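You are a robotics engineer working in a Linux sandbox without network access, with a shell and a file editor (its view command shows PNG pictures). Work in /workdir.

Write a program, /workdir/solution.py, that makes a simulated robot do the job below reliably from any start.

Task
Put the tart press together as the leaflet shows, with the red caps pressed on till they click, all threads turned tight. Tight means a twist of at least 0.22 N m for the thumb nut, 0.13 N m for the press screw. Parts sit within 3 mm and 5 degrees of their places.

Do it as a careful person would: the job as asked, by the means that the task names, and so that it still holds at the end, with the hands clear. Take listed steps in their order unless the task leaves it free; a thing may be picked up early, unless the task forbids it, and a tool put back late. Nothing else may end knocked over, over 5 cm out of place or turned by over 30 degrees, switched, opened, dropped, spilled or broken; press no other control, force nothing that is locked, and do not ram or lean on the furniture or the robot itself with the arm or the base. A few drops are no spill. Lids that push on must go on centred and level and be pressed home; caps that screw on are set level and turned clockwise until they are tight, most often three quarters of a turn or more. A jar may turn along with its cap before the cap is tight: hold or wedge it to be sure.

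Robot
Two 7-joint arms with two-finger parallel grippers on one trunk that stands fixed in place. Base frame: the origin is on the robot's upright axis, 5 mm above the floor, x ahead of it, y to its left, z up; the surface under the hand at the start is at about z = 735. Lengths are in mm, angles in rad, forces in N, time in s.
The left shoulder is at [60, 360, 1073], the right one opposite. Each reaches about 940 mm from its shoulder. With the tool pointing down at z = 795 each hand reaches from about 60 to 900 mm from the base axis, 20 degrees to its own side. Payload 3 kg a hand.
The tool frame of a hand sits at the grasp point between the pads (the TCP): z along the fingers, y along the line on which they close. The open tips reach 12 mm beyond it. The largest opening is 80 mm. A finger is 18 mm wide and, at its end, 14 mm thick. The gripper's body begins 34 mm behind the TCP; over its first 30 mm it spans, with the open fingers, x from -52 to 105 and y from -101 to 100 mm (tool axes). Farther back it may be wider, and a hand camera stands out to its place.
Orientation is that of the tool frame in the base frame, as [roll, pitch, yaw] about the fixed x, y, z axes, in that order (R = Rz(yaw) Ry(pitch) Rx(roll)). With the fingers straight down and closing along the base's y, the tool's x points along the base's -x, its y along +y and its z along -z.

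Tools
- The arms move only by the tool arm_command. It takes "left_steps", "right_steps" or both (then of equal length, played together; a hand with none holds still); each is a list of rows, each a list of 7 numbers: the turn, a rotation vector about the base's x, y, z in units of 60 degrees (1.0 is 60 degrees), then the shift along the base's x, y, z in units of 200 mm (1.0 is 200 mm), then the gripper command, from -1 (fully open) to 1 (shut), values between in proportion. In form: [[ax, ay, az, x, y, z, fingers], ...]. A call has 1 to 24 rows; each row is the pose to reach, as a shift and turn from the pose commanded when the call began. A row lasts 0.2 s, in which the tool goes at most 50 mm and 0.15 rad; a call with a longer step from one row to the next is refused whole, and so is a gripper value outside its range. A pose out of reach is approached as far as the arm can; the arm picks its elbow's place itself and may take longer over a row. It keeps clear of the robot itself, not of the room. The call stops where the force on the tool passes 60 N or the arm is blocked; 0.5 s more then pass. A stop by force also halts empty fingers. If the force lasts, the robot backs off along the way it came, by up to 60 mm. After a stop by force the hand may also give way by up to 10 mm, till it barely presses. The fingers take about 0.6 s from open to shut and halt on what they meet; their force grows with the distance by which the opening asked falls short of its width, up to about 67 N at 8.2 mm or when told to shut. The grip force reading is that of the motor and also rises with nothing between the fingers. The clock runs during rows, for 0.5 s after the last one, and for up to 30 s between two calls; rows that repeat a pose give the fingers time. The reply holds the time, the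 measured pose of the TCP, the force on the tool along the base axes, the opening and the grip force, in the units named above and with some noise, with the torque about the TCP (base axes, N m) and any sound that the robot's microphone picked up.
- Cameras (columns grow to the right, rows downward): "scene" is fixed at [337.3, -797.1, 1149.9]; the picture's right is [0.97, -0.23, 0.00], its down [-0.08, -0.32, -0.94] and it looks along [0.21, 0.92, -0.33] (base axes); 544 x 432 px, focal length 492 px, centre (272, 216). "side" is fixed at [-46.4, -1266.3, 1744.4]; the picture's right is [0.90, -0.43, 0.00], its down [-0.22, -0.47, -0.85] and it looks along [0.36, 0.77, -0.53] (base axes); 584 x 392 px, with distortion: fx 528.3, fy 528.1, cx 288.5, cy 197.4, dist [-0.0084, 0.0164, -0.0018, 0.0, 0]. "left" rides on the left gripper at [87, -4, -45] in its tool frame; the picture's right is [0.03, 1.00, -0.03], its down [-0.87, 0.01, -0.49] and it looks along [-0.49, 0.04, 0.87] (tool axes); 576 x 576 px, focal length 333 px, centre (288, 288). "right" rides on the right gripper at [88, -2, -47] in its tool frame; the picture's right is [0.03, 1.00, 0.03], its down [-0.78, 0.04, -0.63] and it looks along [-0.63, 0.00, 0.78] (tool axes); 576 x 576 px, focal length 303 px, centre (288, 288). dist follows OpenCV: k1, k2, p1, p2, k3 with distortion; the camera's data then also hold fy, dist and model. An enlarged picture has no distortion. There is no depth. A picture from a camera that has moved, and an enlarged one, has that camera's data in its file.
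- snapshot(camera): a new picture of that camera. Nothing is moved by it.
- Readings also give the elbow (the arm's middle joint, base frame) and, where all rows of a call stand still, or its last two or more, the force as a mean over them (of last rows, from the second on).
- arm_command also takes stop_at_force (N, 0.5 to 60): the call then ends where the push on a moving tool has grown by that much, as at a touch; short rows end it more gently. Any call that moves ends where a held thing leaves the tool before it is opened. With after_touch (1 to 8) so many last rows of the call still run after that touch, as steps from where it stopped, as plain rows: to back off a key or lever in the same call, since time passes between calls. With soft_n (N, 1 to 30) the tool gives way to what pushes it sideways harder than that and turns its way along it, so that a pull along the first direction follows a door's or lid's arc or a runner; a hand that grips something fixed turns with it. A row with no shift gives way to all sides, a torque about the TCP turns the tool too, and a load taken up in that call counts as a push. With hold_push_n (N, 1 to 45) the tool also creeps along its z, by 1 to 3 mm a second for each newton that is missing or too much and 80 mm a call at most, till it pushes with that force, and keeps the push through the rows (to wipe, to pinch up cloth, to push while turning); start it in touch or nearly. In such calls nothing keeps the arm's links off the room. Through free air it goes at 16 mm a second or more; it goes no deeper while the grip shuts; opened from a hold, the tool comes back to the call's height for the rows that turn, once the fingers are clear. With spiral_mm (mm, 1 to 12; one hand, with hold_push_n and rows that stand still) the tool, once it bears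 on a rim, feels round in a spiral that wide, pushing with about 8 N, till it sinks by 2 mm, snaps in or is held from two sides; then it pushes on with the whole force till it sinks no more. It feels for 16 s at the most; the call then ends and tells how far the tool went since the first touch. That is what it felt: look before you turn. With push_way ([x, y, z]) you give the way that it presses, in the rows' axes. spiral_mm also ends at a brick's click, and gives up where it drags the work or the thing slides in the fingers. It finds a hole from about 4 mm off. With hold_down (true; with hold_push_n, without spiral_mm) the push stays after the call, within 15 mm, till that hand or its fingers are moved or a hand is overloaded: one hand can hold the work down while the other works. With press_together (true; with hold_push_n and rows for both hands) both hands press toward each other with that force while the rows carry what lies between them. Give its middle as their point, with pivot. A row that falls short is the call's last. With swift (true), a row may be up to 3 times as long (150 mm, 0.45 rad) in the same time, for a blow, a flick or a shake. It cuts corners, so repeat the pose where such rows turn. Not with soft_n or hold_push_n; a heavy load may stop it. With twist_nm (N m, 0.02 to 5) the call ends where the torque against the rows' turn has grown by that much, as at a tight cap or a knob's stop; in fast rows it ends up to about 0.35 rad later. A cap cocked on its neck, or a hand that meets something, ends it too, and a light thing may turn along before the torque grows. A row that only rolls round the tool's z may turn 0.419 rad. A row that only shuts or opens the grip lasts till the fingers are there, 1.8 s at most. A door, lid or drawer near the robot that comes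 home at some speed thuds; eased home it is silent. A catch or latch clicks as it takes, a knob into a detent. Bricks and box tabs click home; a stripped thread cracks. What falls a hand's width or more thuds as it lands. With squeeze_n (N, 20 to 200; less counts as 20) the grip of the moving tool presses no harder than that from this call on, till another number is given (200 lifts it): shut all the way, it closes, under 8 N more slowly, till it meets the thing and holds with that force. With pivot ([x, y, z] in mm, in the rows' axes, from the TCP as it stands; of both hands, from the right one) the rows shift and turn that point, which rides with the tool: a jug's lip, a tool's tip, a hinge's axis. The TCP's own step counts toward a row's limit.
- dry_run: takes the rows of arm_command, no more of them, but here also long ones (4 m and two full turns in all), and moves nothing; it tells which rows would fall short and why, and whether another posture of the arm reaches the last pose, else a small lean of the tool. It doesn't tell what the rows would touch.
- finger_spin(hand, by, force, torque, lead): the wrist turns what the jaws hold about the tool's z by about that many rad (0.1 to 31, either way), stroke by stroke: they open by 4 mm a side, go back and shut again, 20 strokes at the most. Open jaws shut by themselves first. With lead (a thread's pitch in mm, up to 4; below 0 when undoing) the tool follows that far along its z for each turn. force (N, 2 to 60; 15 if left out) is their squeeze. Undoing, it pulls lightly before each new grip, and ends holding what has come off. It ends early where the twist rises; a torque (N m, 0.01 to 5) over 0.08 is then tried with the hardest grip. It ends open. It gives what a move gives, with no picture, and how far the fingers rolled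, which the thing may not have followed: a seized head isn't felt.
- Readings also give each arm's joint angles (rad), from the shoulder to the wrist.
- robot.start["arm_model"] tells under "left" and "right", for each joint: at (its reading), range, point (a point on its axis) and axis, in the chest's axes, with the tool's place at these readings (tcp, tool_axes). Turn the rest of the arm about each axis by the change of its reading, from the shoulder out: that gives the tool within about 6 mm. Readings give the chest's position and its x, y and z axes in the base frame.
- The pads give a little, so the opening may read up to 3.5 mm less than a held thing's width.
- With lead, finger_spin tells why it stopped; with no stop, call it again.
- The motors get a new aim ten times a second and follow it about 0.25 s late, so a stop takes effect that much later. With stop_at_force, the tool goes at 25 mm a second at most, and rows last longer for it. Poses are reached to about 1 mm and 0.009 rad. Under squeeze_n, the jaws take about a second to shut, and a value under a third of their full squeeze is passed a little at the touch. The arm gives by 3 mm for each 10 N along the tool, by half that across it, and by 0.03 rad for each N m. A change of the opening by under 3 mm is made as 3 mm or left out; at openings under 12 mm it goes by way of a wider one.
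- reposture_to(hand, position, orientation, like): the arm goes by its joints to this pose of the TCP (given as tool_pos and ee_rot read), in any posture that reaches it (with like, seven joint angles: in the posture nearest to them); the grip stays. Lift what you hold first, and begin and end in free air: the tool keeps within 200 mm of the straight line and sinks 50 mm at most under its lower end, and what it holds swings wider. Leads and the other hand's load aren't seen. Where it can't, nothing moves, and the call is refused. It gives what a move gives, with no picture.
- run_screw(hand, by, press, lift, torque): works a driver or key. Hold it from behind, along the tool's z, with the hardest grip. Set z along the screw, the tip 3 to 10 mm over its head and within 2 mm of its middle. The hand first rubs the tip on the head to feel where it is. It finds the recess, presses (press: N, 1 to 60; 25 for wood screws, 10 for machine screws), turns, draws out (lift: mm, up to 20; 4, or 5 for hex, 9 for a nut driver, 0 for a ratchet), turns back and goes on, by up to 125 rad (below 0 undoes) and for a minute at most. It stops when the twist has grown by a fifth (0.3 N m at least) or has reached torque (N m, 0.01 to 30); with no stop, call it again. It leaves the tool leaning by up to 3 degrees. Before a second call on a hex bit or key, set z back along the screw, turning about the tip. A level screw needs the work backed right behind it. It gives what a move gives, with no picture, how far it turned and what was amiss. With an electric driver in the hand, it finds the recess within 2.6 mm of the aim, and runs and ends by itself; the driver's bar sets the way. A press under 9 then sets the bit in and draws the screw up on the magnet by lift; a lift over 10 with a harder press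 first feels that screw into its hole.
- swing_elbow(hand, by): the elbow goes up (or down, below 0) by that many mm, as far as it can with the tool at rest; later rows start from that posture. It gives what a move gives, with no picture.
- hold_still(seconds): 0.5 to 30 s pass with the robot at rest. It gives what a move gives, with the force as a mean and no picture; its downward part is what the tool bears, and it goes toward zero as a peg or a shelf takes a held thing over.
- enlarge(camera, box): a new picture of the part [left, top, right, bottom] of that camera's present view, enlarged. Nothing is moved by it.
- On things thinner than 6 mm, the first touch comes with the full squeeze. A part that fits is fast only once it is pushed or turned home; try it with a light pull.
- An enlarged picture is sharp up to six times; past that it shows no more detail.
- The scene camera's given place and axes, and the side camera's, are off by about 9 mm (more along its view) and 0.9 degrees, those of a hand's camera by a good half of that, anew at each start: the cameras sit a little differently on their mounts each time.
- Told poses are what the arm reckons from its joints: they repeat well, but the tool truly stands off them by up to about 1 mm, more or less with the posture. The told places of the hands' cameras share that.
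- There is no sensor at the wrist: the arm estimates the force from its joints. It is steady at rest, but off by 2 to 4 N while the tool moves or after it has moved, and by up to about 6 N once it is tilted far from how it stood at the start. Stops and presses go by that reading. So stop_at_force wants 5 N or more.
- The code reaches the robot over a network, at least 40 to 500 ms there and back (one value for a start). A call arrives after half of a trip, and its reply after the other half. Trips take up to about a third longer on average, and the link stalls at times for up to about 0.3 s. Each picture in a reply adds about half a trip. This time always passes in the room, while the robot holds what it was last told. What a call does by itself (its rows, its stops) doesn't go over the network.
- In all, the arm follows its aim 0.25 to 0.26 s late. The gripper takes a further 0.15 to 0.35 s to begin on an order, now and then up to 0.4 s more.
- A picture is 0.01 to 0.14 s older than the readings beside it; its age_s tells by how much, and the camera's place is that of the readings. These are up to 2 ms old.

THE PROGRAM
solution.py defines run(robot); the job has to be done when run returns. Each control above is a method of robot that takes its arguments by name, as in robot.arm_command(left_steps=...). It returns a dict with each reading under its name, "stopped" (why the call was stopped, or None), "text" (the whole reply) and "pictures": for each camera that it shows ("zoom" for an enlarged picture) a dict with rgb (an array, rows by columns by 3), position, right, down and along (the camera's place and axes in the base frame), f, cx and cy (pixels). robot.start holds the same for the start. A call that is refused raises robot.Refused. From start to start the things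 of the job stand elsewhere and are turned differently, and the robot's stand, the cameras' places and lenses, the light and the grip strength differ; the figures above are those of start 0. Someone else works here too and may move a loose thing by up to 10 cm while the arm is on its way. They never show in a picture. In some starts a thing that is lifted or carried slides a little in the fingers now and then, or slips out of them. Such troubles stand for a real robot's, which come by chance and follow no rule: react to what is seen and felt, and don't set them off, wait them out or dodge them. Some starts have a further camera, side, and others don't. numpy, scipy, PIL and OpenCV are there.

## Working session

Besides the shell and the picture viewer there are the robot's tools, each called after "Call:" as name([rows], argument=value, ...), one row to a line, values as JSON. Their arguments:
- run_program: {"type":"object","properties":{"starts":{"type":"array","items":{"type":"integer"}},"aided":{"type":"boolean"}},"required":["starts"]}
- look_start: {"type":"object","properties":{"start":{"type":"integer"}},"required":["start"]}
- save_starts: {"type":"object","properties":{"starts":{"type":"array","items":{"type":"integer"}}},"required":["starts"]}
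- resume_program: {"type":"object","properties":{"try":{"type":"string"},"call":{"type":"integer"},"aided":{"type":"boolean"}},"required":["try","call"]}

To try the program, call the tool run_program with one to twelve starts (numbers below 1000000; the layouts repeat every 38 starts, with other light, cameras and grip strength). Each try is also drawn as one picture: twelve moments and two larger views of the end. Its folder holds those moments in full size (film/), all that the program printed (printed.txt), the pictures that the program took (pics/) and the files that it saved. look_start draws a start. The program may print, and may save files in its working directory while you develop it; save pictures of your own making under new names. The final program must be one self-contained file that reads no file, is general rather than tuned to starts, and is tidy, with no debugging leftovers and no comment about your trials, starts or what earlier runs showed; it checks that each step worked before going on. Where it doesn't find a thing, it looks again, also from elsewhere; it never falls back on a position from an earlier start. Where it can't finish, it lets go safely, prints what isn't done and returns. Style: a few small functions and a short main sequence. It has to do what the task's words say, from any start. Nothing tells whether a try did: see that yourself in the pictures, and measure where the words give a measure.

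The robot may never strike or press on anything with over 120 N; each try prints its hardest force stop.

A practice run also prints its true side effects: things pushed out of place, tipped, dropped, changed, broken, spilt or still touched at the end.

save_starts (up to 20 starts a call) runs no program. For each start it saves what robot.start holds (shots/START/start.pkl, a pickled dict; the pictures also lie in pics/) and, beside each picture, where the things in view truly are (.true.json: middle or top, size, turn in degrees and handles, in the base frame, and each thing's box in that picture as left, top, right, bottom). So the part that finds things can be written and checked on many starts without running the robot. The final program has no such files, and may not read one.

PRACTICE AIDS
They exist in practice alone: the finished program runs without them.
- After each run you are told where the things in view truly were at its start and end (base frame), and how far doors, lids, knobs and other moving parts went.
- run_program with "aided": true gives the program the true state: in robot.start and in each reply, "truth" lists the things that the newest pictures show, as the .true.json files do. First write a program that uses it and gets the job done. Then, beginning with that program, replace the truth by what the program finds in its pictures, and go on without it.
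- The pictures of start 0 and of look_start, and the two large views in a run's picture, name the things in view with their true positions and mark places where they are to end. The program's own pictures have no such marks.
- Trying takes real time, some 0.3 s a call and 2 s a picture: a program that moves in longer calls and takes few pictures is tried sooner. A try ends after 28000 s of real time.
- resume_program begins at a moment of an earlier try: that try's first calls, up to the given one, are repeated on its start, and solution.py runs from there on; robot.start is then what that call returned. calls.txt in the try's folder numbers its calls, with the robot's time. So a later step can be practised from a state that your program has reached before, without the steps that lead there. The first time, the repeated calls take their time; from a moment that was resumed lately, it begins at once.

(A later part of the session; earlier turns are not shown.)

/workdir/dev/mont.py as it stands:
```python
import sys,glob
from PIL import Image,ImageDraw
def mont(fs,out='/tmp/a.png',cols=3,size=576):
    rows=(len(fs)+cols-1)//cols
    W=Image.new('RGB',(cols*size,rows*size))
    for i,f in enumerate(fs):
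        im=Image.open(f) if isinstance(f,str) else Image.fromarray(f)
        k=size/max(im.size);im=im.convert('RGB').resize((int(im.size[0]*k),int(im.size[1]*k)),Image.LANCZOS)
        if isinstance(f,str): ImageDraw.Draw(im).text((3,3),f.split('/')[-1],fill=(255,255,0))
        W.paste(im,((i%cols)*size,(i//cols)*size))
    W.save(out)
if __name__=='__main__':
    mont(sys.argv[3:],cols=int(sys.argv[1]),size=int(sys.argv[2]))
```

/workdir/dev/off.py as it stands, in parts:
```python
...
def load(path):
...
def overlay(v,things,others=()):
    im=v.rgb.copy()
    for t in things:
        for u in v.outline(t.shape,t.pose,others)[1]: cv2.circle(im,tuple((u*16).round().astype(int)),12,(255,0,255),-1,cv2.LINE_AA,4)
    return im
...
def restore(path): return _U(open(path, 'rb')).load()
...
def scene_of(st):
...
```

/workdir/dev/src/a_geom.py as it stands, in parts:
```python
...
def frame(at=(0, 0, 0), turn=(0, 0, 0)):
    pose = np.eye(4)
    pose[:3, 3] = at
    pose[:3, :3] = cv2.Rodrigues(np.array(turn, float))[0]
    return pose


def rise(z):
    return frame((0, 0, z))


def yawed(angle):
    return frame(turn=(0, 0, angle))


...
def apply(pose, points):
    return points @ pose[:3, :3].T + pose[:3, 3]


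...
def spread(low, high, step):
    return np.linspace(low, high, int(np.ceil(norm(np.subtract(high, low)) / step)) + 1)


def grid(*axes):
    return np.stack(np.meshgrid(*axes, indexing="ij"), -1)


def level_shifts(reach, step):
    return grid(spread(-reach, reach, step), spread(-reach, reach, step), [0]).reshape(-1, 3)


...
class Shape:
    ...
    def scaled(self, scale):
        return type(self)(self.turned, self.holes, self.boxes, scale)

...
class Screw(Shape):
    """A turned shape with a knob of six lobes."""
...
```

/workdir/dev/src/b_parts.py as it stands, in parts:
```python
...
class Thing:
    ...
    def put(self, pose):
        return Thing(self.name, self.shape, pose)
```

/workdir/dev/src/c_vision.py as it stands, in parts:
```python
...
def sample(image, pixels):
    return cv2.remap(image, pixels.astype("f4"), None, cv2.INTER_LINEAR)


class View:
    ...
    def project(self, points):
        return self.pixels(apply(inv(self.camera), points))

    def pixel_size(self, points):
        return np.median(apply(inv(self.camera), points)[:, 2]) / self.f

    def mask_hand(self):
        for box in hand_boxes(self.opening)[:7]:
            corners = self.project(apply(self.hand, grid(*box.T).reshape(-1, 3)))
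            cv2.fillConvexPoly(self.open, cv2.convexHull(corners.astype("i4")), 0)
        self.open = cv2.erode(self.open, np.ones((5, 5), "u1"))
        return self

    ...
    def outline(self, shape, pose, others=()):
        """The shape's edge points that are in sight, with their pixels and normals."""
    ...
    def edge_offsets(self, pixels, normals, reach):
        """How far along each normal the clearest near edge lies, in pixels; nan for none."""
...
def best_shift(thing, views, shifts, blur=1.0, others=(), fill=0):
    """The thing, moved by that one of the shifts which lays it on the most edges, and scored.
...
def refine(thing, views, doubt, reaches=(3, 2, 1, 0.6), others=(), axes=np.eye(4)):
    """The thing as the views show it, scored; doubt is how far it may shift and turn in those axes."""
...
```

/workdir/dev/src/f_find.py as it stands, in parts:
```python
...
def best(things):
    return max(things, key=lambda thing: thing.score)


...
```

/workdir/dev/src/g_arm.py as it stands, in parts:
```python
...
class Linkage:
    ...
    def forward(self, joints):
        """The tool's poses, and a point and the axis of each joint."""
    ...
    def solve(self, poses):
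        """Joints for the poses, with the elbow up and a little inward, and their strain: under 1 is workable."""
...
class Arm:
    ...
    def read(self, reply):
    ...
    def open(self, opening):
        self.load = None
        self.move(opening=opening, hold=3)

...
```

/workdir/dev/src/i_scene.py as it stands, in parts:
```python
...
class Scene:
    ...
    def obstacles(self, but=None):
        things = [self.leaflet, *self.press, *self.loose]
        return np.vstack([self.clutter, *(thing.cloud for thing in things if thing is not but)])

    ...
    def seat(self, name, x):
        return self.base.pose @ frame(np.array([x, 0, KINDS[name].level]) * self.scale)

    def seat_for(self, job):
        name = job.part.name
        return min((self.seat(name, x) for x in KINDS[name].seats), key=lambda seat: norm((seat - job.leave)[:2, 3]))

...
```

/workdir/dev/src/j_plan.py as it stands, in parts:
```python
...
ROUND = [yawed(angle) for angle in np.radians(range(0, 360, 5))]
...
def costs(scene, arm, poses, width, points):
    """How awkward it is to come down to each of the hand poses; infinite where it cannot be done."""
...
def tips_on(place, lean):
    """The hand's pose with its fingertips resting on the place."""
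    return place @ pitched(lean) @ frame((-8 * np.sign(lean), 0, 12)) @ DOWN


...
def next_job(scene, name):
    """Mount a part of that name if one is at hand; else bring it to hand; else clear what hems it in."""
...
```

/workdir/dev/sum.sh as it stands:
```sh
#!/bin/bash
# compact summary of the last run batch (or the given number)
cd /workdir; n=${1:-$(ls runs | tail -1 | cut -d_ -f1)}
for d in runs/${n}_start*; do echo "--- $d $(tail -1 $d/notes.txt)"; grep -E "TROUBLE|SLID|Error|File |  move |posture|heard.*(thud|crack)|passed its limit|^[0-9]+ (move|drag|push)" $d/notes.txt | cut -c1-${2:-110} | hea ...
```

```bash
cd /workdir
cat > dev/r.sh <<'E'
#!/bin/bash
awk -v a=$2 -v b=$3 '$1+0>=a && $1+0<=b' /workdir/runs/$1/notes.txt | grep -v "travel\|== keep" | cut -c1-${4:-130}
E
chmod +x dev/r.sh; dev/r.sh 029_start1 290 305; grep "seated bush\|pressed" runs/029_start1/notes.txt | head -5; dev/r.sh 029_start6 325 354;  dev/r.sh 029_start2 530 727 | grep -v " base\| loose"
```

```text
291   held bush [-0.03 -0.10 0.16] [-0.06 2.76 0.00] 0.78 0.83 
291   base [-0.09 0.36 0.56] 1.17 0.62
294   down bush True [0.00 0.00] [0.34 0.68 1.90] [0.50 2.40 -0.50]
297   base [0.13 -0.15 0.02] 0.08 0.64
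297   seated bush [0.00 -0.02 5.13] [7.66 3.02] 0.58
301   base [-0.03 0.04 -0.39] -1.11 0.72
303   TROUBLE <run_path>.Trouble: the right hand did not get where it was sent
304    move right [5.72 0.48 -7.74] [3.69 6.00 -2.38] [0.90 3.60 -2.10]
270   seated bush [0.03 -0.03 7.22] [-1.61 -2.05] 0.69
276   pressed bush 30 [1.08 -0.42 4.08] [1.60 -0.10 2.70]
278   seated bush [0.14 -0.26 4.08] [-0.81 -1.28] 0.87
297   seated bush [0.00 -0.02 5.13] [7.66 3.02] 0.58
355   seated bush [-0.23 0.00 24.16] [5.88 0.42] 0.60
326   held bush [-0.18 -0.07 -0.08] [-0.09 -4.67 0.00] 0.80 0.83 
326   base [-0.77 0.42 -0.25] 0.71 0.67
329   down bush False [0.00 0.00] [0.65 0.16 0.41] [1.70 0.60 -0.50]
332   base [0.08 0.07 0.08] 0.67 0.68
332   seated bush [0.15 -0.03 4.99] [-7.90 0.43] 0.76
336   base [0.12 0.37 0.04] -0.91 0.74
338   pressed bush 30 [1.20 -0.30 2.64] [-2.50 -1.50 2.00]
340   base [-0.11 -0.08 0.23] 0.85 0.80
340   seated bush [0.03 -0.16 2.61] [-7.63 2.08] 0.85
340 move bush left 12.00 [622.85 -109.88 809.52] [-0.19 -0.77 0.60] [497.88 -43.67 761.88] [0.40 0.69 0.61]
347   loose bush [0.02 -1.03 -0.02] 0.84
350   held bush [-0.33 0.09 0.07] [0.01 -3.79 0.01] 0.46 0.50 
351   gripped -1.40 [0.50 0.90 0.10]
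353   TROUBLE <run_path>.Trouble: the left hand did not get where it was sent
354    * arm_command {'stopped in row 2 (left hand)': 'the held thing left the tool; the commanded pose is now the measured one'}
354    move left [-2.02 0.39 2.10] [1.25 -3.40 -0.83] [0.20 1.00 -2.10]
532   down bridge True [0.00 0.00] [0.20 -0.41 0.03] [0.20 0.40 -2.00]
535   seated bridge [0.01 -0.24 0.11] [0.92 -3.46] 0.80
535 mount nut left 2.33 [777.00 374.44 741.57] [-1.00 0.00 0.00] [620.21 -65.15 888.62] [-0.93 -0.36 -0.00]
542   held nut [0.16 0.02 -0.58] [0.03 -9.54 0.00] 0.76 0.76 
543   gripped 0.23 [0.10 -0.20 1.30]
548   held nut [0.14 0.06 0.10] [-0.04 -4.01 -0.00] 0.85 0.86 
551   down nut True [0.00 0.00] [-0.31 -0.39 6.95] [0.10 1.30 0.80]
553   thread -0.20 0.00 [-1.40 1.10 0.80]
556   seated nut [0.11 0.02 5.39] [-5.07 1.26] 0.85
561    * finger_spin {'fingers rolled': 12.008, 'strokes': 5}
561   spin 5.39 12.01 False [-0.61 -0.14 2.65] [-0.16 0.09 0.01]
565    * finger_spin {'fingers rolled': 12.008, 'strokes': 5}
565   spin 3.03 12.01 False [-0.71 0.16 -0.25] [-0.15 -0.07 -0.05]
569    * finger_spin {'fingers rolled': 9.896, 'strokes': 5}
569   spin 0.68 9.90 True [-0.61 -0.04 -1.55] [-0.09 -0.21 0.08]
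573    * finger_spin {'fingers rolled': 0.785, 'strokes': 2}
573   spin 0 0.79 True [-1.01 -0.64 -0.25] [-0.12 -0.17 -0.01]
577    * finger_spin {'fingers rolled': 1.047, 'strokes': 4}
577   spin 0 1.05 True [-0.31 -0.14 0.35] [-0.29 0.00 0.00]
581    * finger_spin {'fingers rolled': 4.328, 'strokes': 3}
581   spin 0 4.33 False [-28.61 9.66 -3.95] [-0.06 0.04 0.01]
585    * finger_spin {'fingers rolled': 3.316, 'strokes': 4}
585   spin 0 3.32 True [-0.61 -0.34 0.25] [-0.06 -0.08 0.17]
589    * finger_spin {'fingers rolled': 0.017, 'strokes': 2}
589   spin 0 0.02 True [0.49 0.46 0.15] [-0.18 -0.01 0.07]
593   seated nut [-0.04 0.07 -0.45] [-10.92 0.73] 0.83
593 mount nut left 2.45 [580.58 437.86 741.57] [-1.00 0.00 -0.00] [599.02 140.86 888.57] [-0.93 -0.36 -0.00]
600   held nut [0.14 -0.01 -0.38] [-0.02 -8.76 -0.00] 0.81 0.81 
601   gripped -0.17 [-1.10 1.70 1.20]
606   held nut [0.39 -0.05 0.34] [0.02 0.84 0.00] 0.94 0.95 
609   down nut True [0.00 0.00] [-0.87 0.28 6.68] [1.10 0.90 0.60]
611   thread -0.20 0.00 [-0.90 0.70 -0.80]
614   seated nut [0.13 0.01 5.98] [-5.76 1.41] 0.85
619    * finger_spin {'fingers rolled': 12.008, 'strokes': 5}
619   spin 5.98 12.01 False [0.16 -0.28 3.13] [-0.16 -0.15 0.11]
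623    * finger_spin {'fingers rolled': 12.008, 'strokes': 5}
623   spin 3.62 12.01 False [0.26 0.12 1.13] [0.02 -0.06 0.14]
627    * finger_spin {'fingers rolled': 9.704, 'strokes': 6}
627   spin 1.26 9.70 True [-0.44 0.22 -0.77] [-0.35 -0.22 0.20]
631    * finger_spin {'fingers rolled': 5.131, 'strokes': 6}
631   spin 0 5.13 True [0.16 1.22 0.13] [-0.16 -0.03 0.15]
635    * finger_spin {'fingers rolled': 0.384, 'strokes': 2}
635   spin 0 0.38 True [0.16 -0.08 0.23] [-0.27 0.02 -0.05]
639    * finger_spin {'fingers rolled': 1.1, 'strokes': 3}
639   spin 0 1.10 True [-0.04 -0.08 -0.07] [-0.09 -0.23 0.08]
643    * finger_spin {'fingers rolled': 0.017, 'strokes': 2}
643   spin 0 0.02 True [0.46 0.32 -0.27] [-0.13 -0.03 0.09]
647   seated nut [-0.12 0.02 -0.12] [-10.05 -1.12] 0.83
647 mount screw right 3.98 [477.59 -317.09 746.45] [-0.66 0.34 0.67] [606.05 36.95 901.69] [-0.80 -0.30 -0.52]
657   held screw [2.72 0.10 -2.06] [-0.17 -4.96 0.11] 0.41 0.55 SLID
658   gripped 1.04 [0.40 -1.30 1.40]
663   held screw [-0.00 -0.13 0.03] [0.36 -4.89 -0.20] 0.61 0.61 
666   down screw True [0.00 0.00] [-0.10 0.24 45.54] [-1.40 -1.80 0.30]
668   thread -0.50 8.10 [-0.50 -1.80 -0.60]
671    * arm_command {'stopped in row 6 (right hand)': 'the force on the tool passed its limit at 70 N (the readings are from afte
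671    move right [-21.94 0.51 -39.95] [4.98 -0.57 1.81] [-0.50 -2.80 -0.20]
671   down screw True [0.00 0.00] [-1.80 -0.16 41.54] [-0.50 -2.80 -0.20]
673   thread -1.10 0.00 [-0.30 -0.80 1.20]
676   seated screw [0.09 0.35 40.06] [9.32 3.31] 0.58
681    * finger_spin {'fingers rolled': 3.002, 'strokes': 2}
681   spin 40.06 3.00 False [-0.28 -0.13 37.40] [0.02 0.05 0.05]
685    * finger_spin {'fingers rolled': 3.002, 'strokes': 2}
685   spin 35.35 3.00 False [-0.48 0.57 34.20] [0.04 -0.06 -0.09]
689    * finger_spin {'fingers rolled': 3.002, 'strokes': 2}
689   spin 30.64 3.00 False [0.52 -0.33 28.00] [0.00 0.04 0.03]
693    * finger_spin {'fingers rolled': 3.002, 'strokes': 2}
693   spin 25.92 3.00 False [-0.28 0.07 24.30] [0.01 0.09 0.19]
697    * finger_spin {'fingers rolled': 3.002, 'strokes': 2}
697   spin 21.21 3.00 False [-0.48 0.27 19.20] [0.12 0.18 -0.09]
701    * finger_spin {'fingers rolled': 3.002, 'strokes': 2}
701   spin 16.50 3.00 False [0.32 0.77 14.50] [0.12 -0.09 0.05]
705    * finger_spin {'fingers rolled': 3.002, 'strokes': 2}
705   spin 11.79 3.00 False [-0.68 0.87 10.40] [0.18 -0.06 0.08]
709    * finger_spin {'fingers rolled': 3.002, 'strokes': 2}
709   spin 7.08 3.00 False [-0.68 0.77 5.00] [0.31 0.10 0.05]
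713    * finger_spin {'fingers rolled': 1.588, 'strokes': 3}
713   spin 2.36 1.59 True [-0.18 0.27 0.80] [-0.22 -0.21 0.01]
717    * finger_spin {'fingers rolled': 0.017, 'strokes': 2}
717   spin 0 0.02 True [-0.18 0.07 0.20] [0.14 -0.19 -0.10]
721   seated screw [-0.04 -0.15 0.33] [6.09 4.49] 0.60
727 == end sim 1790.50 real 1431.50
```

```bash
cd /workdir; cat > /tmp/z.py <<'E'
exec(open('/workdir/dev/off.py').read())
V,_,_=load('/workdir/runs/029_start2/log.pkl'); W,_,_=load('/workdir/runs/025_start0/log.pkl')
sc=restore('/workdir/runs/029_start2/s647.pkl'); s0=scene_of(0)
def ortho(v,c):
    g=grid(spread(-35,35,.15),spread(-35,35,.15),[0])[:,:,0]+c
    return (255*(sample(v.rgb,v.project(g))/255.)**.6).astype('u1')
v=[v for v in V if v.tag==721][0]; u=[v for v in V if v.tag==657][0]; t=[v for v in V if v.tag==663][0]
mont([ortho(v,sc.seat('screw',0)[:3,3]+(0,0,72*sc.scale)),ortho(W[1],s0.seat('screw',0)[:3,3]+(0,0,38+72*s0.scale)),u.rgb[170:470,150:450],t.rgb[170:470,150:450]],cols=4,size=480)
E
python3 /tmp/z.py; dev/r.sh 029_start4 700 972 | grep -v " base\| loose\|spin" | tail -32
```

```text
728 mount screw left 4.50 [615.17 -34.29 749.47] [0.72 0.19 0.67] [570.42 192.89 902.14] [-0.83 0.18 -0.52]
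735   held screw [1.02 0.02 -0.79] [0.03 18.76 -0.01] 0.44 0.45 
736   gripped -0.01 [3.60 -0.30 2.30]
738    * arm_command {'stopped in row 3 (left hand)': 'the held thing left the tool; the commanded pose is now the measured one'}
738    move left [-55.29 -1.02 62.09] [0.01 -0.40 -5.11] [0.10 -0.40 0.90]
738   TROUBLE <run_path>.Trouble: the left hand did not get where it was sent
786 mount screw left 5.24 [624.60 -26.89 749.47] [0.71 0.21 0.67] [570.42 192.89 902.14] [-0.83 0.18 -0.52]
793   held screw [3.65 0.18 -2.32] [-0.36 -3.02 0.21] 0.33 0.44 SLID
794   gripped -0.01 [2.50 1.10 1.90]
797   TROUBLE <run_path>.Trouble: the robot refused a move: it found no way there; nothing moved
801   held screw [-3.79 -0.12 0.99] [0.31 -148.40 -0.16] 0.35 0.65 SLID
803   set down True [0.15 -0.20 11.48]
854 mount screw left 5.93 [628.06 -28.80 749.47] [0.72 0.19 0.67] [570.42 192.89 902.14] [-0.83 0.18 -0.52]
861   held screw [0.69 -0.00 -0.97] [0.32 15.85 -0.18] 0.50 0.48 
862   gripped -0.01 [1.30 1.10 1.60]
865   TROUBLE <run_path>.Trouble: the robot refused a move: it found no way there; nothing moved
869   held screw [0.19 -0.03 -0.12] [0.13 -2.54 -0.08] 0.51 0.50 
871   set down True [-0.25 0.02 20.17]
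972 == end sim 2192.40 real 1667.27
```

View /tmp/a.png

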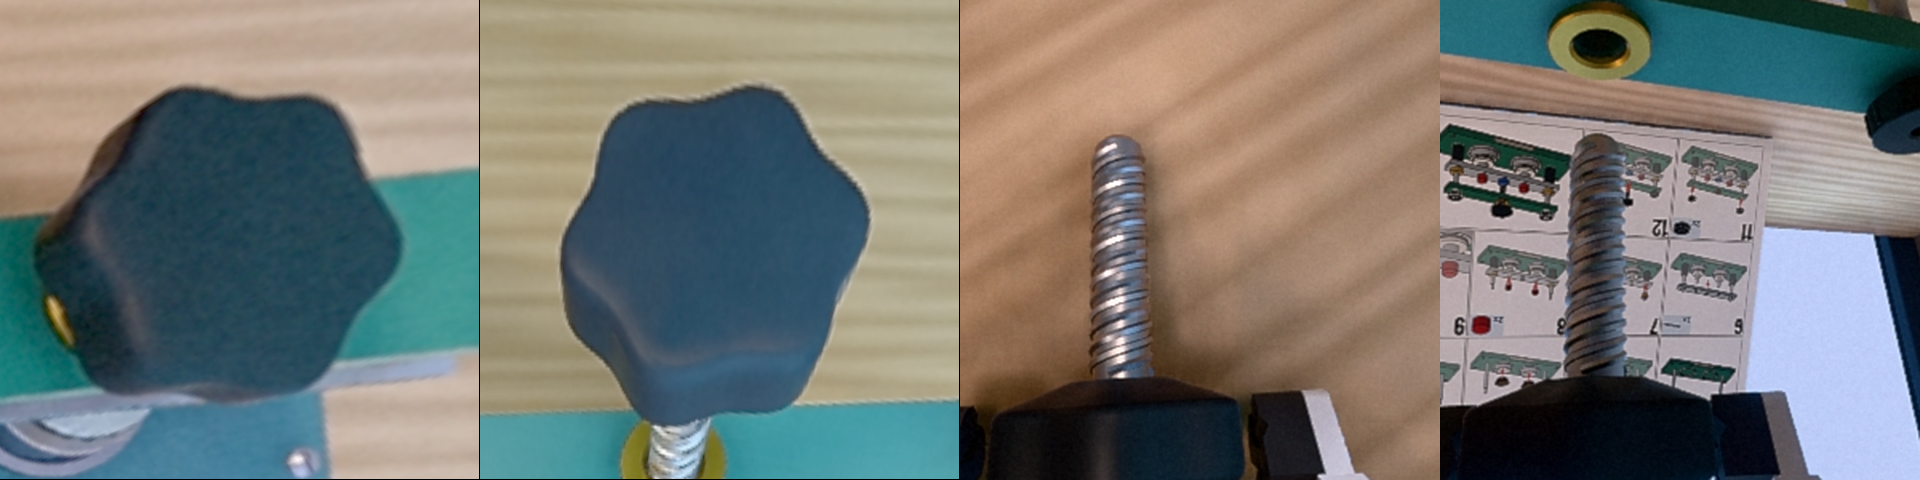

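```bash
cd /workdir
python3 dev/mont.py 4 450 runs/029_start4/o735*.jpg runs/029_start4/o801*.jpg runs/029_start4/o861*.jpg runs/029_start4/o869*.jpg; cat > /tmp/z.py <<'E'
exec(open('/workdir/dev/off.py').read())
P=[pickle.load(open(f'/workdir/shots/{s}/start.pkl','rb'))['pictures']['scene'] for s in range(28)]
print(' '.join(str(np.round(np.array(p['position'])/100).astype(int)) for p in P))
f=sorted(glob.glob('/workdir/runs/029_start1/s*.pkl')); print([x[-7:-4] for x in f])
sc=restore([x for x in f if int(x[-7:-4])>303][0]); job=sc.pending; top=rise(job.part.shape.height); pts=sc.obstacles()
ways=np.array([tips_on(top@t,.72) for t in ROUND]); high=pts[pts[:,2]>(sc.seat_for(job)@top)[2,3]+10]
for arm in sc.arms:
    c=costs(sc,arm,sc.seat_for(job)@ways,15,high); w=sc.seat_for(job)@ways[c.argmin()]; print(arm.side,c.min(),w[:3,3],w[:3,2],arm.links.solve([rise(65)@w,rise(14)@w]))
sc=restore('/workdir/runs/029_start4/s786.pkl'); j=next_job(sc,'screw'); J,_=j.arm.links.solve([rise(200)@j.take,rise(70)@j.leave]); print(J, j.arm.links.forward(np.linspace(*J,9))[0][:,2,3])
E
python3 /tmp/z.py
```

```text
[ 3 -8 11] [ 2 -9 11] [ 3 -9 13] [ 0 -7 14] [ 1 -7 11] [ 3 -8 12] [ 0 -8 12] [ 2 -8 12] [  1 -10  11] [ 2 -9 11] [ 1 -7 13] [  0 -10  13] [ 3 -9 12] [ 3 -8 13] [  0 -11  13] [  3 -12  13] [  1 -11  15] [ 3 -7 12] [ 1 -8 12] [ 0 -7 13] [  2 -11  11] [ 1 -8 11] [ 2 -8 12] [  2 -11  13] [ 2 -9 12] [ 1 -7 13] [ -1 -11  14] [  3 -12  13]
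['064', '083', '105', '124', '146', '165', '184', '207', '227', '251', '278', '351', '355', '374', '393', '412', '431', '450', '469', '542', '546', '565', '584', '603', '622']
left 4.356329059899073 [568.41 -84.74 848.61] [-0.61 -0.26 -0.75] (array([[ 0.72,  0.86, -0.26,  1.22,  0.74,  1.61,  0.73],
       [ 0.74,  0.94, -0.28,  1.21,  0.77,  1.56,  0.68]]), array([0., 0.]))
right 4.354868198060632 [568.27 -86.49 848.61] [-0.56  0.35 -0.75] (array([[ 0.46,  0.55, -0.17,  1.72,  0.62,  1.44,  0.6 ],
       [ 0.49,  0.64, -0.19,  1.72,  0.65,  1.38,  0.54]]), array([0., 0.]))
[[ 0.87  0.31 -0.09  2.02 -1.05  0.71 -1.28]
 [ 0.24  0.01 -0.    2.56 -0.55  0.03  0.57]] [972.94 965.78 961.09 958.68 958.33 959.78 962.75 966.96 972.14]
```

View /tmp/a.png

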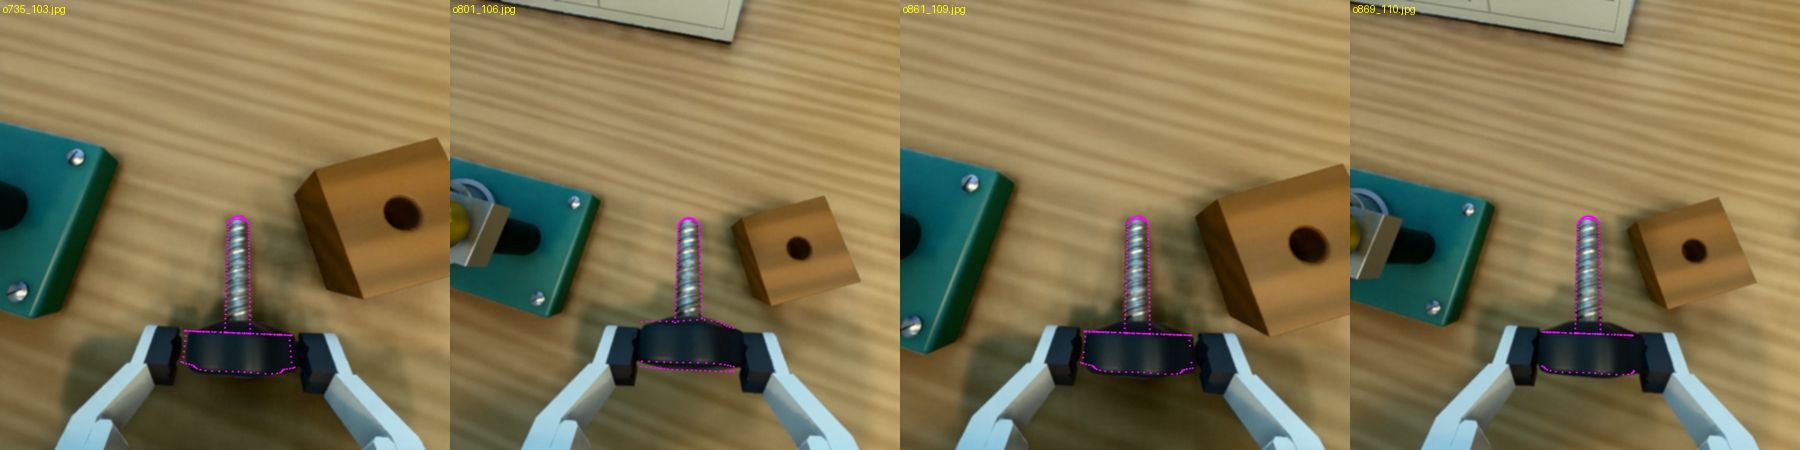

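```bash
cd /workdir; cat > dev/fitscrew.py <<'E'
exec(open('/workdir/dev/off.py').read())
def views(run,tags): return [v.mask_hand() for v in load(f'/workdir/runs/{run}/log.pkl')[0] if v.tag in tags]
def lying(path): sc=restore('/workdir/runs/'+path); return sc,[p for p in sc.loose if p.name=='screw'][0]
G=[]
for run,pk,tags in (('023_start0','s597',(601,604)),('023_start0','s615',(615,619,622)),('029_start2','s647',(654,657)),('029_start4','s728',(732,735)),('029_start4','s786',(790,793)),('029_start4','s854',(858,861))):
    sc,p=lying(f'{run}/{pk}.pkl'); V=views(run,tags)
    p=best_shift(p,V[:1],level_shifts(5,1)); p=best(refine(p.put(p.pose@yawed(r)),V,(3,3,1,.03,.03,.05)) for r in p.shape.rolls); G.append((sc,p,V)); print(run,len(V),p.score)
def shape(q): return Screw([(0,[(q[0],q[1]),(q[2],q[3]),(q[2],q[4]),(q[5],q[6]),(q[5],72.2),(q[7],q[8])])])
q0=[2.5,-2,5.9,2,56.5,22.9,60.5,10,74.5]
def sight(n):
    S=shape(n[:9]); out=[]
    for k,(sc,p,V) in enumerate(G):
        m=n[9+6*k:15+6*k]; out+=[(v,S.scaled(sc.scale),p.pose@rise(50)@frame(m[:3],m[3:])@rise(-50)) for v in V]
    return out
from scipy.optimize import least_squares
n0=n=np.r_[q0,np.zeros(6*len(G))]; doubt=np.r_[[1,3,.5,2,3,2,2,3,2],[3,3,3,.05,.05,.2]*len(G)]
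def warp(pts,q,qq,s):
    a,b=shape(q).turned[0][1]*s,shape(qq).turned[0][1]*s
    k=np.interp(pts[:,2],a[:,1],b[:,0])/np.interp(pts[:,2],a[:,1],a[:,0])
    return np.c_[pts[:,:2]*k[:,None],np.interp(pts[:,2],a[:,1],b[:,1])]
for reach in (2,1.5,1.5,1,1,.7,.7):
    M=[];i=0;S=sight(n)
    for k,(sc,p,V) in enumerate(G):
        for v in V:
            _,sh,pose=S[i];i+=1; pts,px,nm=v.outline(sh,pose); size=v.pixel_size(apply(pose,pts)); o=v.edge_offsets(px,nm,max(reach/size,1.5)); g=np.isfinite(o)
            M.append((k,v,pts[g],(px+nm*o[:,None])[g],nm[g],size))
    q=n[:9].copy()
    def res(x):
        out=[(x-n0)/doubt*.3]
        for k,v,pts,px,nm,size in M:
            sc,p,_=G[k]; m=x[9+6*k:15+6*k]
            out.append(((v.project(apply(p.pose@rise(50)@frame(m[:3],m[3:])@rise(-50),warp(pts,q,x[:9],sc.scale)))-px)*nm).sum(1)*size)
        return np.concatenate(out)
    n=least_squares(res,n,loss='cauchy',f_scale=reach/4,max_nfev=12,x_scale=doubt).x; print(reach,n[:9])
S=sight(n);i=0
for sc,p,V in G:
    _,sh,pose=S[i]; i+=len(V); print('tip/knob height',(apply(pose,np.array([[0,0,n[3]],[0,0,66]])*sc.scale)[:,2]-sc.table)/sc.scale,np.degrees(np.arccos(pose[2,2])),best_shift(Thing('',sh,pose),V,np.zeros((1,3)),.7).score)
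mont([overlay(v,[Thing('',sh,pose)])[230:500,170:440] for v,sh,pose in (S[4],S[6],S[8],S[11])],cols=4,size=450)
E
timeout 550 python3 dev/fitscrew.py
```

```text
023_start0 2 0.4857507716111147
023_start0 3 0.3796020645693124
029_start2 2 0.432939108599906
029_start4 2 0.4344569496486498
029_start4 2 0.38570239761937686
029_start4 2 0.47298810879389447
2 [ 1.57 -1.75  5.92  2.18 55.71 22.83 59.73  9.78 74.42]
1.5 [ 0.41 -1.55  5.95  2.59 55.24 22.59 59.65  9.45 74.47]
1.5 [-0.16 -1.41  5.97  2.7  54.85 22.39 59.64  9.18 74.47]
1 [-0.07 -1.26  6.04  2.55 54.68 22.33 59.68  8.94 74.46]
1 [-0.01 -1.24  6.06  2.41 54.57 22.29 59.69  8.6  74.45]
0.7 [ 0.01 -1.17  6.08  2.41 54.52 22.28 59.71  8.66 74.49]
0.7 [-0.   -1.17  6.09  2.43 54.52 22.29 59.72  8.41 74.52]
tip/knob height [10.72 26.39] 75.72644690563585 0.6004180026192196
tip/knob height [ 7.83 26.41] 73.00833194584023 0.47634270733444267
tip/knob height [ 7.35 25.53] 73.37743348474562 0.5112231894967637
tip/knob height [ 9.36 26.2 ] 74.63721930558238 0.48069609754998494
tip/knob height [ 9.39 26.86] 74.04776667567991 0.5039553230191455
tip/knob height [ 9.64 26.96] 74.18370987589525 0.4932873520377762
```

View /tmp/a.png

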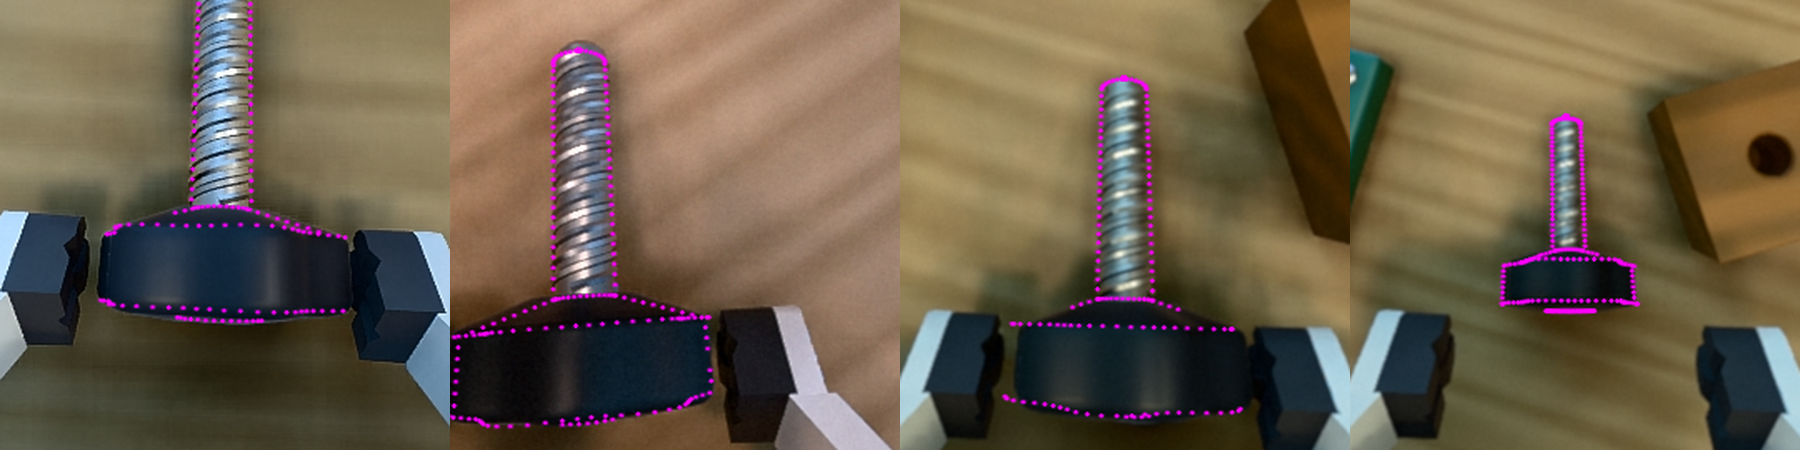

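```bash
cd /workdir && ls dev dev/src && wc -l dev/src/* && cat dev/src/a_geom.py dev/src/b_parts.py
```

```text
dev:
ba.py
base0.npy
build.sh
cal.pkl
d1.py
d2.py
d3.py
d4.py
d5.py
d6.py
dims.py
e1.py
fitscrew.py
lib0.py
mont.py
mount0.npy
n.sh
off.py
r.sh
resume.txt
scene0.pkl
scene1.pkl
scene10.pkl
scene11.pkl
scene12.pkl
scene13.pkl
scene14.pkl
scene15.pkl
scene16.pkl
scene17.pkl
scene18.pkl
scene19.pkl
scene2.pkl
scene20.pkl
scene21.pkl
scene22.pkl
scene23.pkl
scene24.pkl
scene25.pkl
scene26.pkl
scene27.pkl
scene3.pkl
scene4.pkl
scene5.pkl
scene6.pkl
scene7.pkl
scene8.pkl
scene9.pkl
src
sum.sh
t1.py
t2.py
t3.py
t3m.py
t4.py
tplan.py

dev/src:
a_geom.py
b_parts.py
c_vision.py
d_search.py
f_find.py
g_arm.py
h_calib.py
i_scene.py
j_plan.py
k_work.py
z_dev.py
  180 dev/src/a_geom.py
   81 dev/src/b_parts.py
  145 dev/src/c_vision.py
   55 dev/src/d_search.py
  125 dev/src/f_find.py
  155 dev/src/g_arm.py
   47 dev/src/h_calib.py
   88 dev/src/i_scene.py
  217 dev/src/j_plan.py
  301 dev/src/k_work.py
   66 dev/src/z_dev.py
 1460 total
"""Put the tart press together.

The hand cameras are calibrated on the finger pads and the press base, and every part is found by
fitting its edge model. Each part is looked at again before it is gripped, measured in the
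fingers, set in by touch and checked in its seat. Lengths are in mm, poses are 4 x 4 matrices.
"""
from collections import Counter
from contextlib import suppress
from copy import deepcopy
from dataclasses import dataclass
from itertools import product

import cv2
import numpy as np
from numpy.linalg import inv, norm
from scipy import ndimage
from scipy.spatial import ConvexHull, cKDTree
from scipy.spatial.distance import cdist
from scipy.spatial.transform import Rotation


class Trouble(Exception):
    """A step did not work."""


# ---------------------------------------------------------------- geometry

def frame(at=(0, 0, 0), turn=(0, 0, 0)):
    pose = np.eye(4)
    pose[:3, 3] = at
    pose[:3, :3] = cv2.Rodrigues(np.array(turn, float))[0]
    return pose


def rise(z):
    return frame((0, 0, z))


def yawed(angle):
    return frame(turn=(0, 0, angle))


def pitched(angle):
    return frame(turn=(0, angle, 0))


def apply(pose, points):
    return points @ pose[:3, :3].T + pose[:3, 3]


def turn_of(pose):
    return Rotation.from_matrix(pose[:3, :3]).as_rotvec()


def unit(vectors):
    return vectors / np.maximum(norm(vectors, axis=-1, keepdims=True), 1e-9)


def spread(low, high, step):
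    return np.linspace(low, high, int(np.ceil(norm(np.subtract(high, low)) / step)) + 1)


def grid(*axes):
    return np.stack(np.meshgrid(*axes, indexing="ij"), -1)


def level_shifts(reach, step):
    return grid(spread(-reach, reach, step), spread(-reach, reach, step), [0]).reshape(-1, 3)


def circle(x, radius, z, count):
    """Points on a level circle, and their tangents."""
    angle = np.arange(count) * 2 * np.pi / count
    cos, sin = np.cos(angle), np.sin(angle)
    return np.c_[x + radius * cos, radius * sin, z + 0 * cos], np.c_[-sin, cos, 0 * cos]


def line(start, end, step=2):
    """Points on a straight edge, and their tangents."""
    points = spread(start, end, step)[1:-1]
    return points, np.tile(unit(np.subtract(end, start)), (len(points), 1))


class Shape:
    """Turned bodies and boxes, less turned holes. A turned form is (x, [(radius, z), ...])."""
    rolls = (0,)        # turns about its upright axis that are worth a try in a fit

    def __init__(self, turned=(), holes=(), boxes=(), scale=1.0):
        self.turned = [(x * scale, np.array(form) * scale) for x, form in turned]
        self.holes = [(x * scale, np.array(form) * scale) for x, form in holes]
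        self.boxes = [np.array(box) * scale for box in boxes]
        self.creases = [circle(x, radius, z, int(20 + 2 * radius))
                        for x, form in self.turned + self.holes for radius, z in form]
        for box in self.boxes:
            corners = grid(*box.T).reshape(-1, 3)
            self.creases += [line(a, b, norm(b - a) ** 0.5 / 5) for a, b in product(corners, repeat=2)
                             if (a != b).sum() == 1 and (a <= b).all()]
        skin = [circle(x, radius, z, int(6 + 2 * radius))[0] for x, form in self.turned
                for a, b in zip(form, [*form[1:], (0, form[-1, 1])]) for radius, z in spread(a, b, 5)]
        skin += [grid(*(spread(a, b, 6) for a, b in box.T)).reshape(-1, 3) for box in self.boxes]
        self.cloud = np.vstack(skin)
        self.height = self.cloud[:, 2].max()
        self.radius = self.cloud[:, 1].max()

    def scaled(self, scale):
        return type(self)(self.turned, self.holes, self.boxes, scale)

    def contains(self, points):
        def depth(x, form):
            radius = np.interp(points[..., 2], form[:, 1], form[:, 0], -1, -1)
            return radius - np.hypot(points[..., 0] - x, points[..., 1])

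        inside = np.zeros(points.shape[:-1], bool)
        for body in self.turned:
            inside |= depth(*body) > 0.1
        for low, high in self.boxes:
            inside |= ((points > low) & (points < high)).all(-1)
        for hole in self.holes:
            inside &= depth(*hole) < -0.1
        return inside

    def hides(self, points, eye):
        """Which of the points this shape hides from the eye."""
        steps = np.geomspace(0.4, 150, 40)[:, None]
        return self.contains(points[:, None] + unit(eye - points)[:, None] * steps).any(1)

    def lines(self, eye):
        """Points and tangents of the creases and outlines."""
        found = list(self.creases)
        for x, form in self.turned:
            away, bearing = np.hypot(eye[0] - x, eye[1]), np.arctan2(eye[1], eye[0] - x)
            for (r0, z0), (r1, z1) in zip(form, form[1:]):
                graze = r0 + (eye[2] - z0) * (r1 - r0) / max(z1 - z0, 1e-6)
                if z1 - z0 > 4 and abs(graze) < away:
                    for angle in bearing + np.arccos(graze / away) * np.array([-1, 1]):
                        cos, sin = np.cos(angle), np.sin(angle)
                        found.append(line((x + r0 * cos, r0 * sin, z0), (x + r1 * cos, r1 * sin, z1)))
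        return [np.vstack(column) for column in zip(*found)]


class Bar(Shape):
    rolls = (0, -0.03, 0.03)


class Screw(Shape):
    """A turned shape with a knob of six lobes."""
    rolls = np.arange(4) * np.pi / 12

    @staticmethod
    def lobed(points, power=1):
        wide = np.hypot(points[..., 0], points[..., 1]) > 12
        swell = (1 + 0.085 * wide * np.cos(6 * np.arctan2(points[..., 1], points[..., 0]))) ** power
        return points * np.stack([swell, swell, swell ** 0], -1)

    def contains(self, points):
        return super().contains(self.lobed(points, -1))

    def lines(self, eye):
        points, tangents = super().lines(eye)
        return self.lobed(points), unit(self.lobed(points + 0.01 * tangents) - self.lobed(points))


def pair(x, form):
    return [(-x, form), (x, form)]


def hand_boxes(opening):
    """The room that the hand takes up, in its tool frame: six finger pieces, then the body."""
    half = opening / 2
    finger = [((-9, half, -6), (9, half + 15, 12)), ((-10, half + 6, -15), (10, half + 21, -5)),
              ((-11, half + 10, -35), (11, half + 27, -14))]
    other = [((a[0], -b[1], a[2]), (b[0], -a[1], b[2])) for a, b in finger]
    body = [((-23, -104, -50), (23, 104, -34)), ((-32, -105, -125), (32, 105, -50)),
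            ((-53, -19, -85), (-20, 19, -45)), ((76, -24, -90), (120, 24, -44)),
            ((30, -12, -105), (80, 12, -68)), ((-70, -70, -260), (70, 70, -112))]
    return np.array(finger + other + body, float)


HAND_CORNERS = np.vstack([grid(*box.T).reshape(-1, 3) for box in hand_boxes(0)[6:]])

# ---------------------------------------------------------------- the parts, at scale 1

POST_X, RING_X, POST_TOP, PLATE = 105, 48, 122, 20
SLAB = ((-125, -17, 0), (125, 17, 12))
SHAPES = {
    "base": Shape(pair(RING_X, [(34, 0), (34, 7)])
                  + pair(POST_X, [(5.9, 0), (5.9, 101.6), (4, 101.6), (4, 120.3), (3, POST_TOP)]),
                  pair(RING_X, [(28.8, 0), (28.8, 3.8), (30, 7)]), [((-144.3, -49.5, -PLATE), (144.3, 49.5, 0))]),
    "die": Shape([(0, [(27.9, 0), (27.9, 19)])], [(0, [(17.3, 6.2), (22.7, 19)])]),
    "tin": Shape([(0, [(17.1, 0), (23.8, 18)])], [(0, [(16.7, 2.8), (23, 18)])]),
    "plunger": Shape([(0, [(15.2, 0), (22.1, 17), (11, 17), (11, 36), (4.95, 36), (4.95, 55.7), (3, 59)])]),
    "sleeve": Shape([(0, [(12.95, 0), (12.95, 44.6)])], [(0, [(6.5, 0), (6.5, 44.6)])]),
    "ram bar": Bar([], pair(POST_X, [(9.8, 0), (9.8, 11), (10.8, 12)])
                   + pair(RING_X, [(5.5, 0), (5.5, 11), (6.5, 12)])
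                   + [(0, [(7.4, 0), (7.4, 11), (8.4, 12)])], [SLAB]),
    "bush": Shape([(0, [(8.9, 0), (8.9, 11.2), (13.4, 11.2), (13.4, 20.8)])], [(0, [(6.5, 0), (6.5, 20.8)])]),
    "cap": Shape([(0, [(10.95, 0), (10.95, 15), (8, 18)])]),
    "pad": Shape([(0, [(7, 0), (7, 8), (11.95, 8), (11.95, 17), (11, 18)])]),
    "bridge": Bar([(0, [(13.9, 12), (13.9, 15.5)])],
                  pair(POST_X, [(4.5, 0), (4.5, 11), (5.5, 12)]) + [(0, [(7, 0), (7, 14.5), (8.3, 15.5)])], [SLAB]),
    "nut": Shape([(0, [(8.2, 0), (8.2, 5.5), (15.3, 5.5), (15.3, 16)])], [(0, [(4.4, 0), (4.4, 16)])]),
    "screw": Screw([(0, [(4, 0), (5.9, 2.5), (5.9, 60), (22.9, 60), (22.9, 72.2)])]),
}


@dataclass
class Kind:
    colour: str
    rim: float          # height of its clearest level edge
    seats: tuple        # x of its seats on the base
    level: float        # height of its seats over the plate
    entry: float        # height over the plate at which it can first touch
    play: float         # how far off it may be, and still find its way in
    tips: float         # height of the fingertips on the part
    width: float        # its width there
    proud: float = 0    # how far it stands over its seat till it is pressed or turned home
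    lead: float = 0     # of its thread
    tight: float = 0    # N m
    squeeze: float = 40
    lean: float = 0     # of the hand on it


RINGS, POSTS = (-RING_X, RING_X), (-POST_X, POST_X)
KINDS = {               # in the leaflet's order
    "die": Kind("grey", 19, RINGS, 0, 7, 2, 9, 56),
    "tin": Kind("dark", 18, RINGS, 6.2, 12, 2, 13.5, 48, squeeze=20),
    "plunger": Kind("grey", 17, RINGS, 10, 15, 2, 22, 22),
    "sleeve": Kind("black", 44.6, POSTS, 0, POST_TOP, 0.7, 32, 26),
    "ram bar": Kind("grey", 12, (0,), 45, POST_TOP, 2, 2, 34, squeeze=200, lean=0.35),
    "bush": Kind("brass", 20.8, POSTS, 46, POST_TOP, 0.7, 11, 27, proud=7),
    "cap": Kind("red", 15, RINGS, 57.5, 68, 1.2, 4, 22, proud=2, squeeze=200),
    "pad": Kind("blue", 17, (0,), 49, 57, 1, 9.5, 24, proud=1),
    "bridge": Kind("green", 12, (0,), 101, POST_TOP, 1, 2, 34, squeeze=200),
    "nut": Kind("dark", 16, POSTS, 113, POST_TOP, 0.8, 4, 31, proud=8, lead=1.25, tight=0.22),
    "screw": Kind("black", 72.2, (0,), 70, 120, 2.5, 61, 46, proud=43, lead=10, tight=0.13, squeeze=200, lean=-0.55),
}


@dataclass(eq=False)
class Thing:
    name: str
    shape: Shape
    pose: np.ndarray
    score: float = 0.0

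    @property
    def at(self):
        return self.pose[:3, 3]

    @property
    def cloud(self):
        return apply(self.pose, self.shape.cloud)

    @property
    def middle(self):
        return self.cloud.mean(0)

    def put(self, pose):
        return Thing(self.name, self.shape, pose)
```

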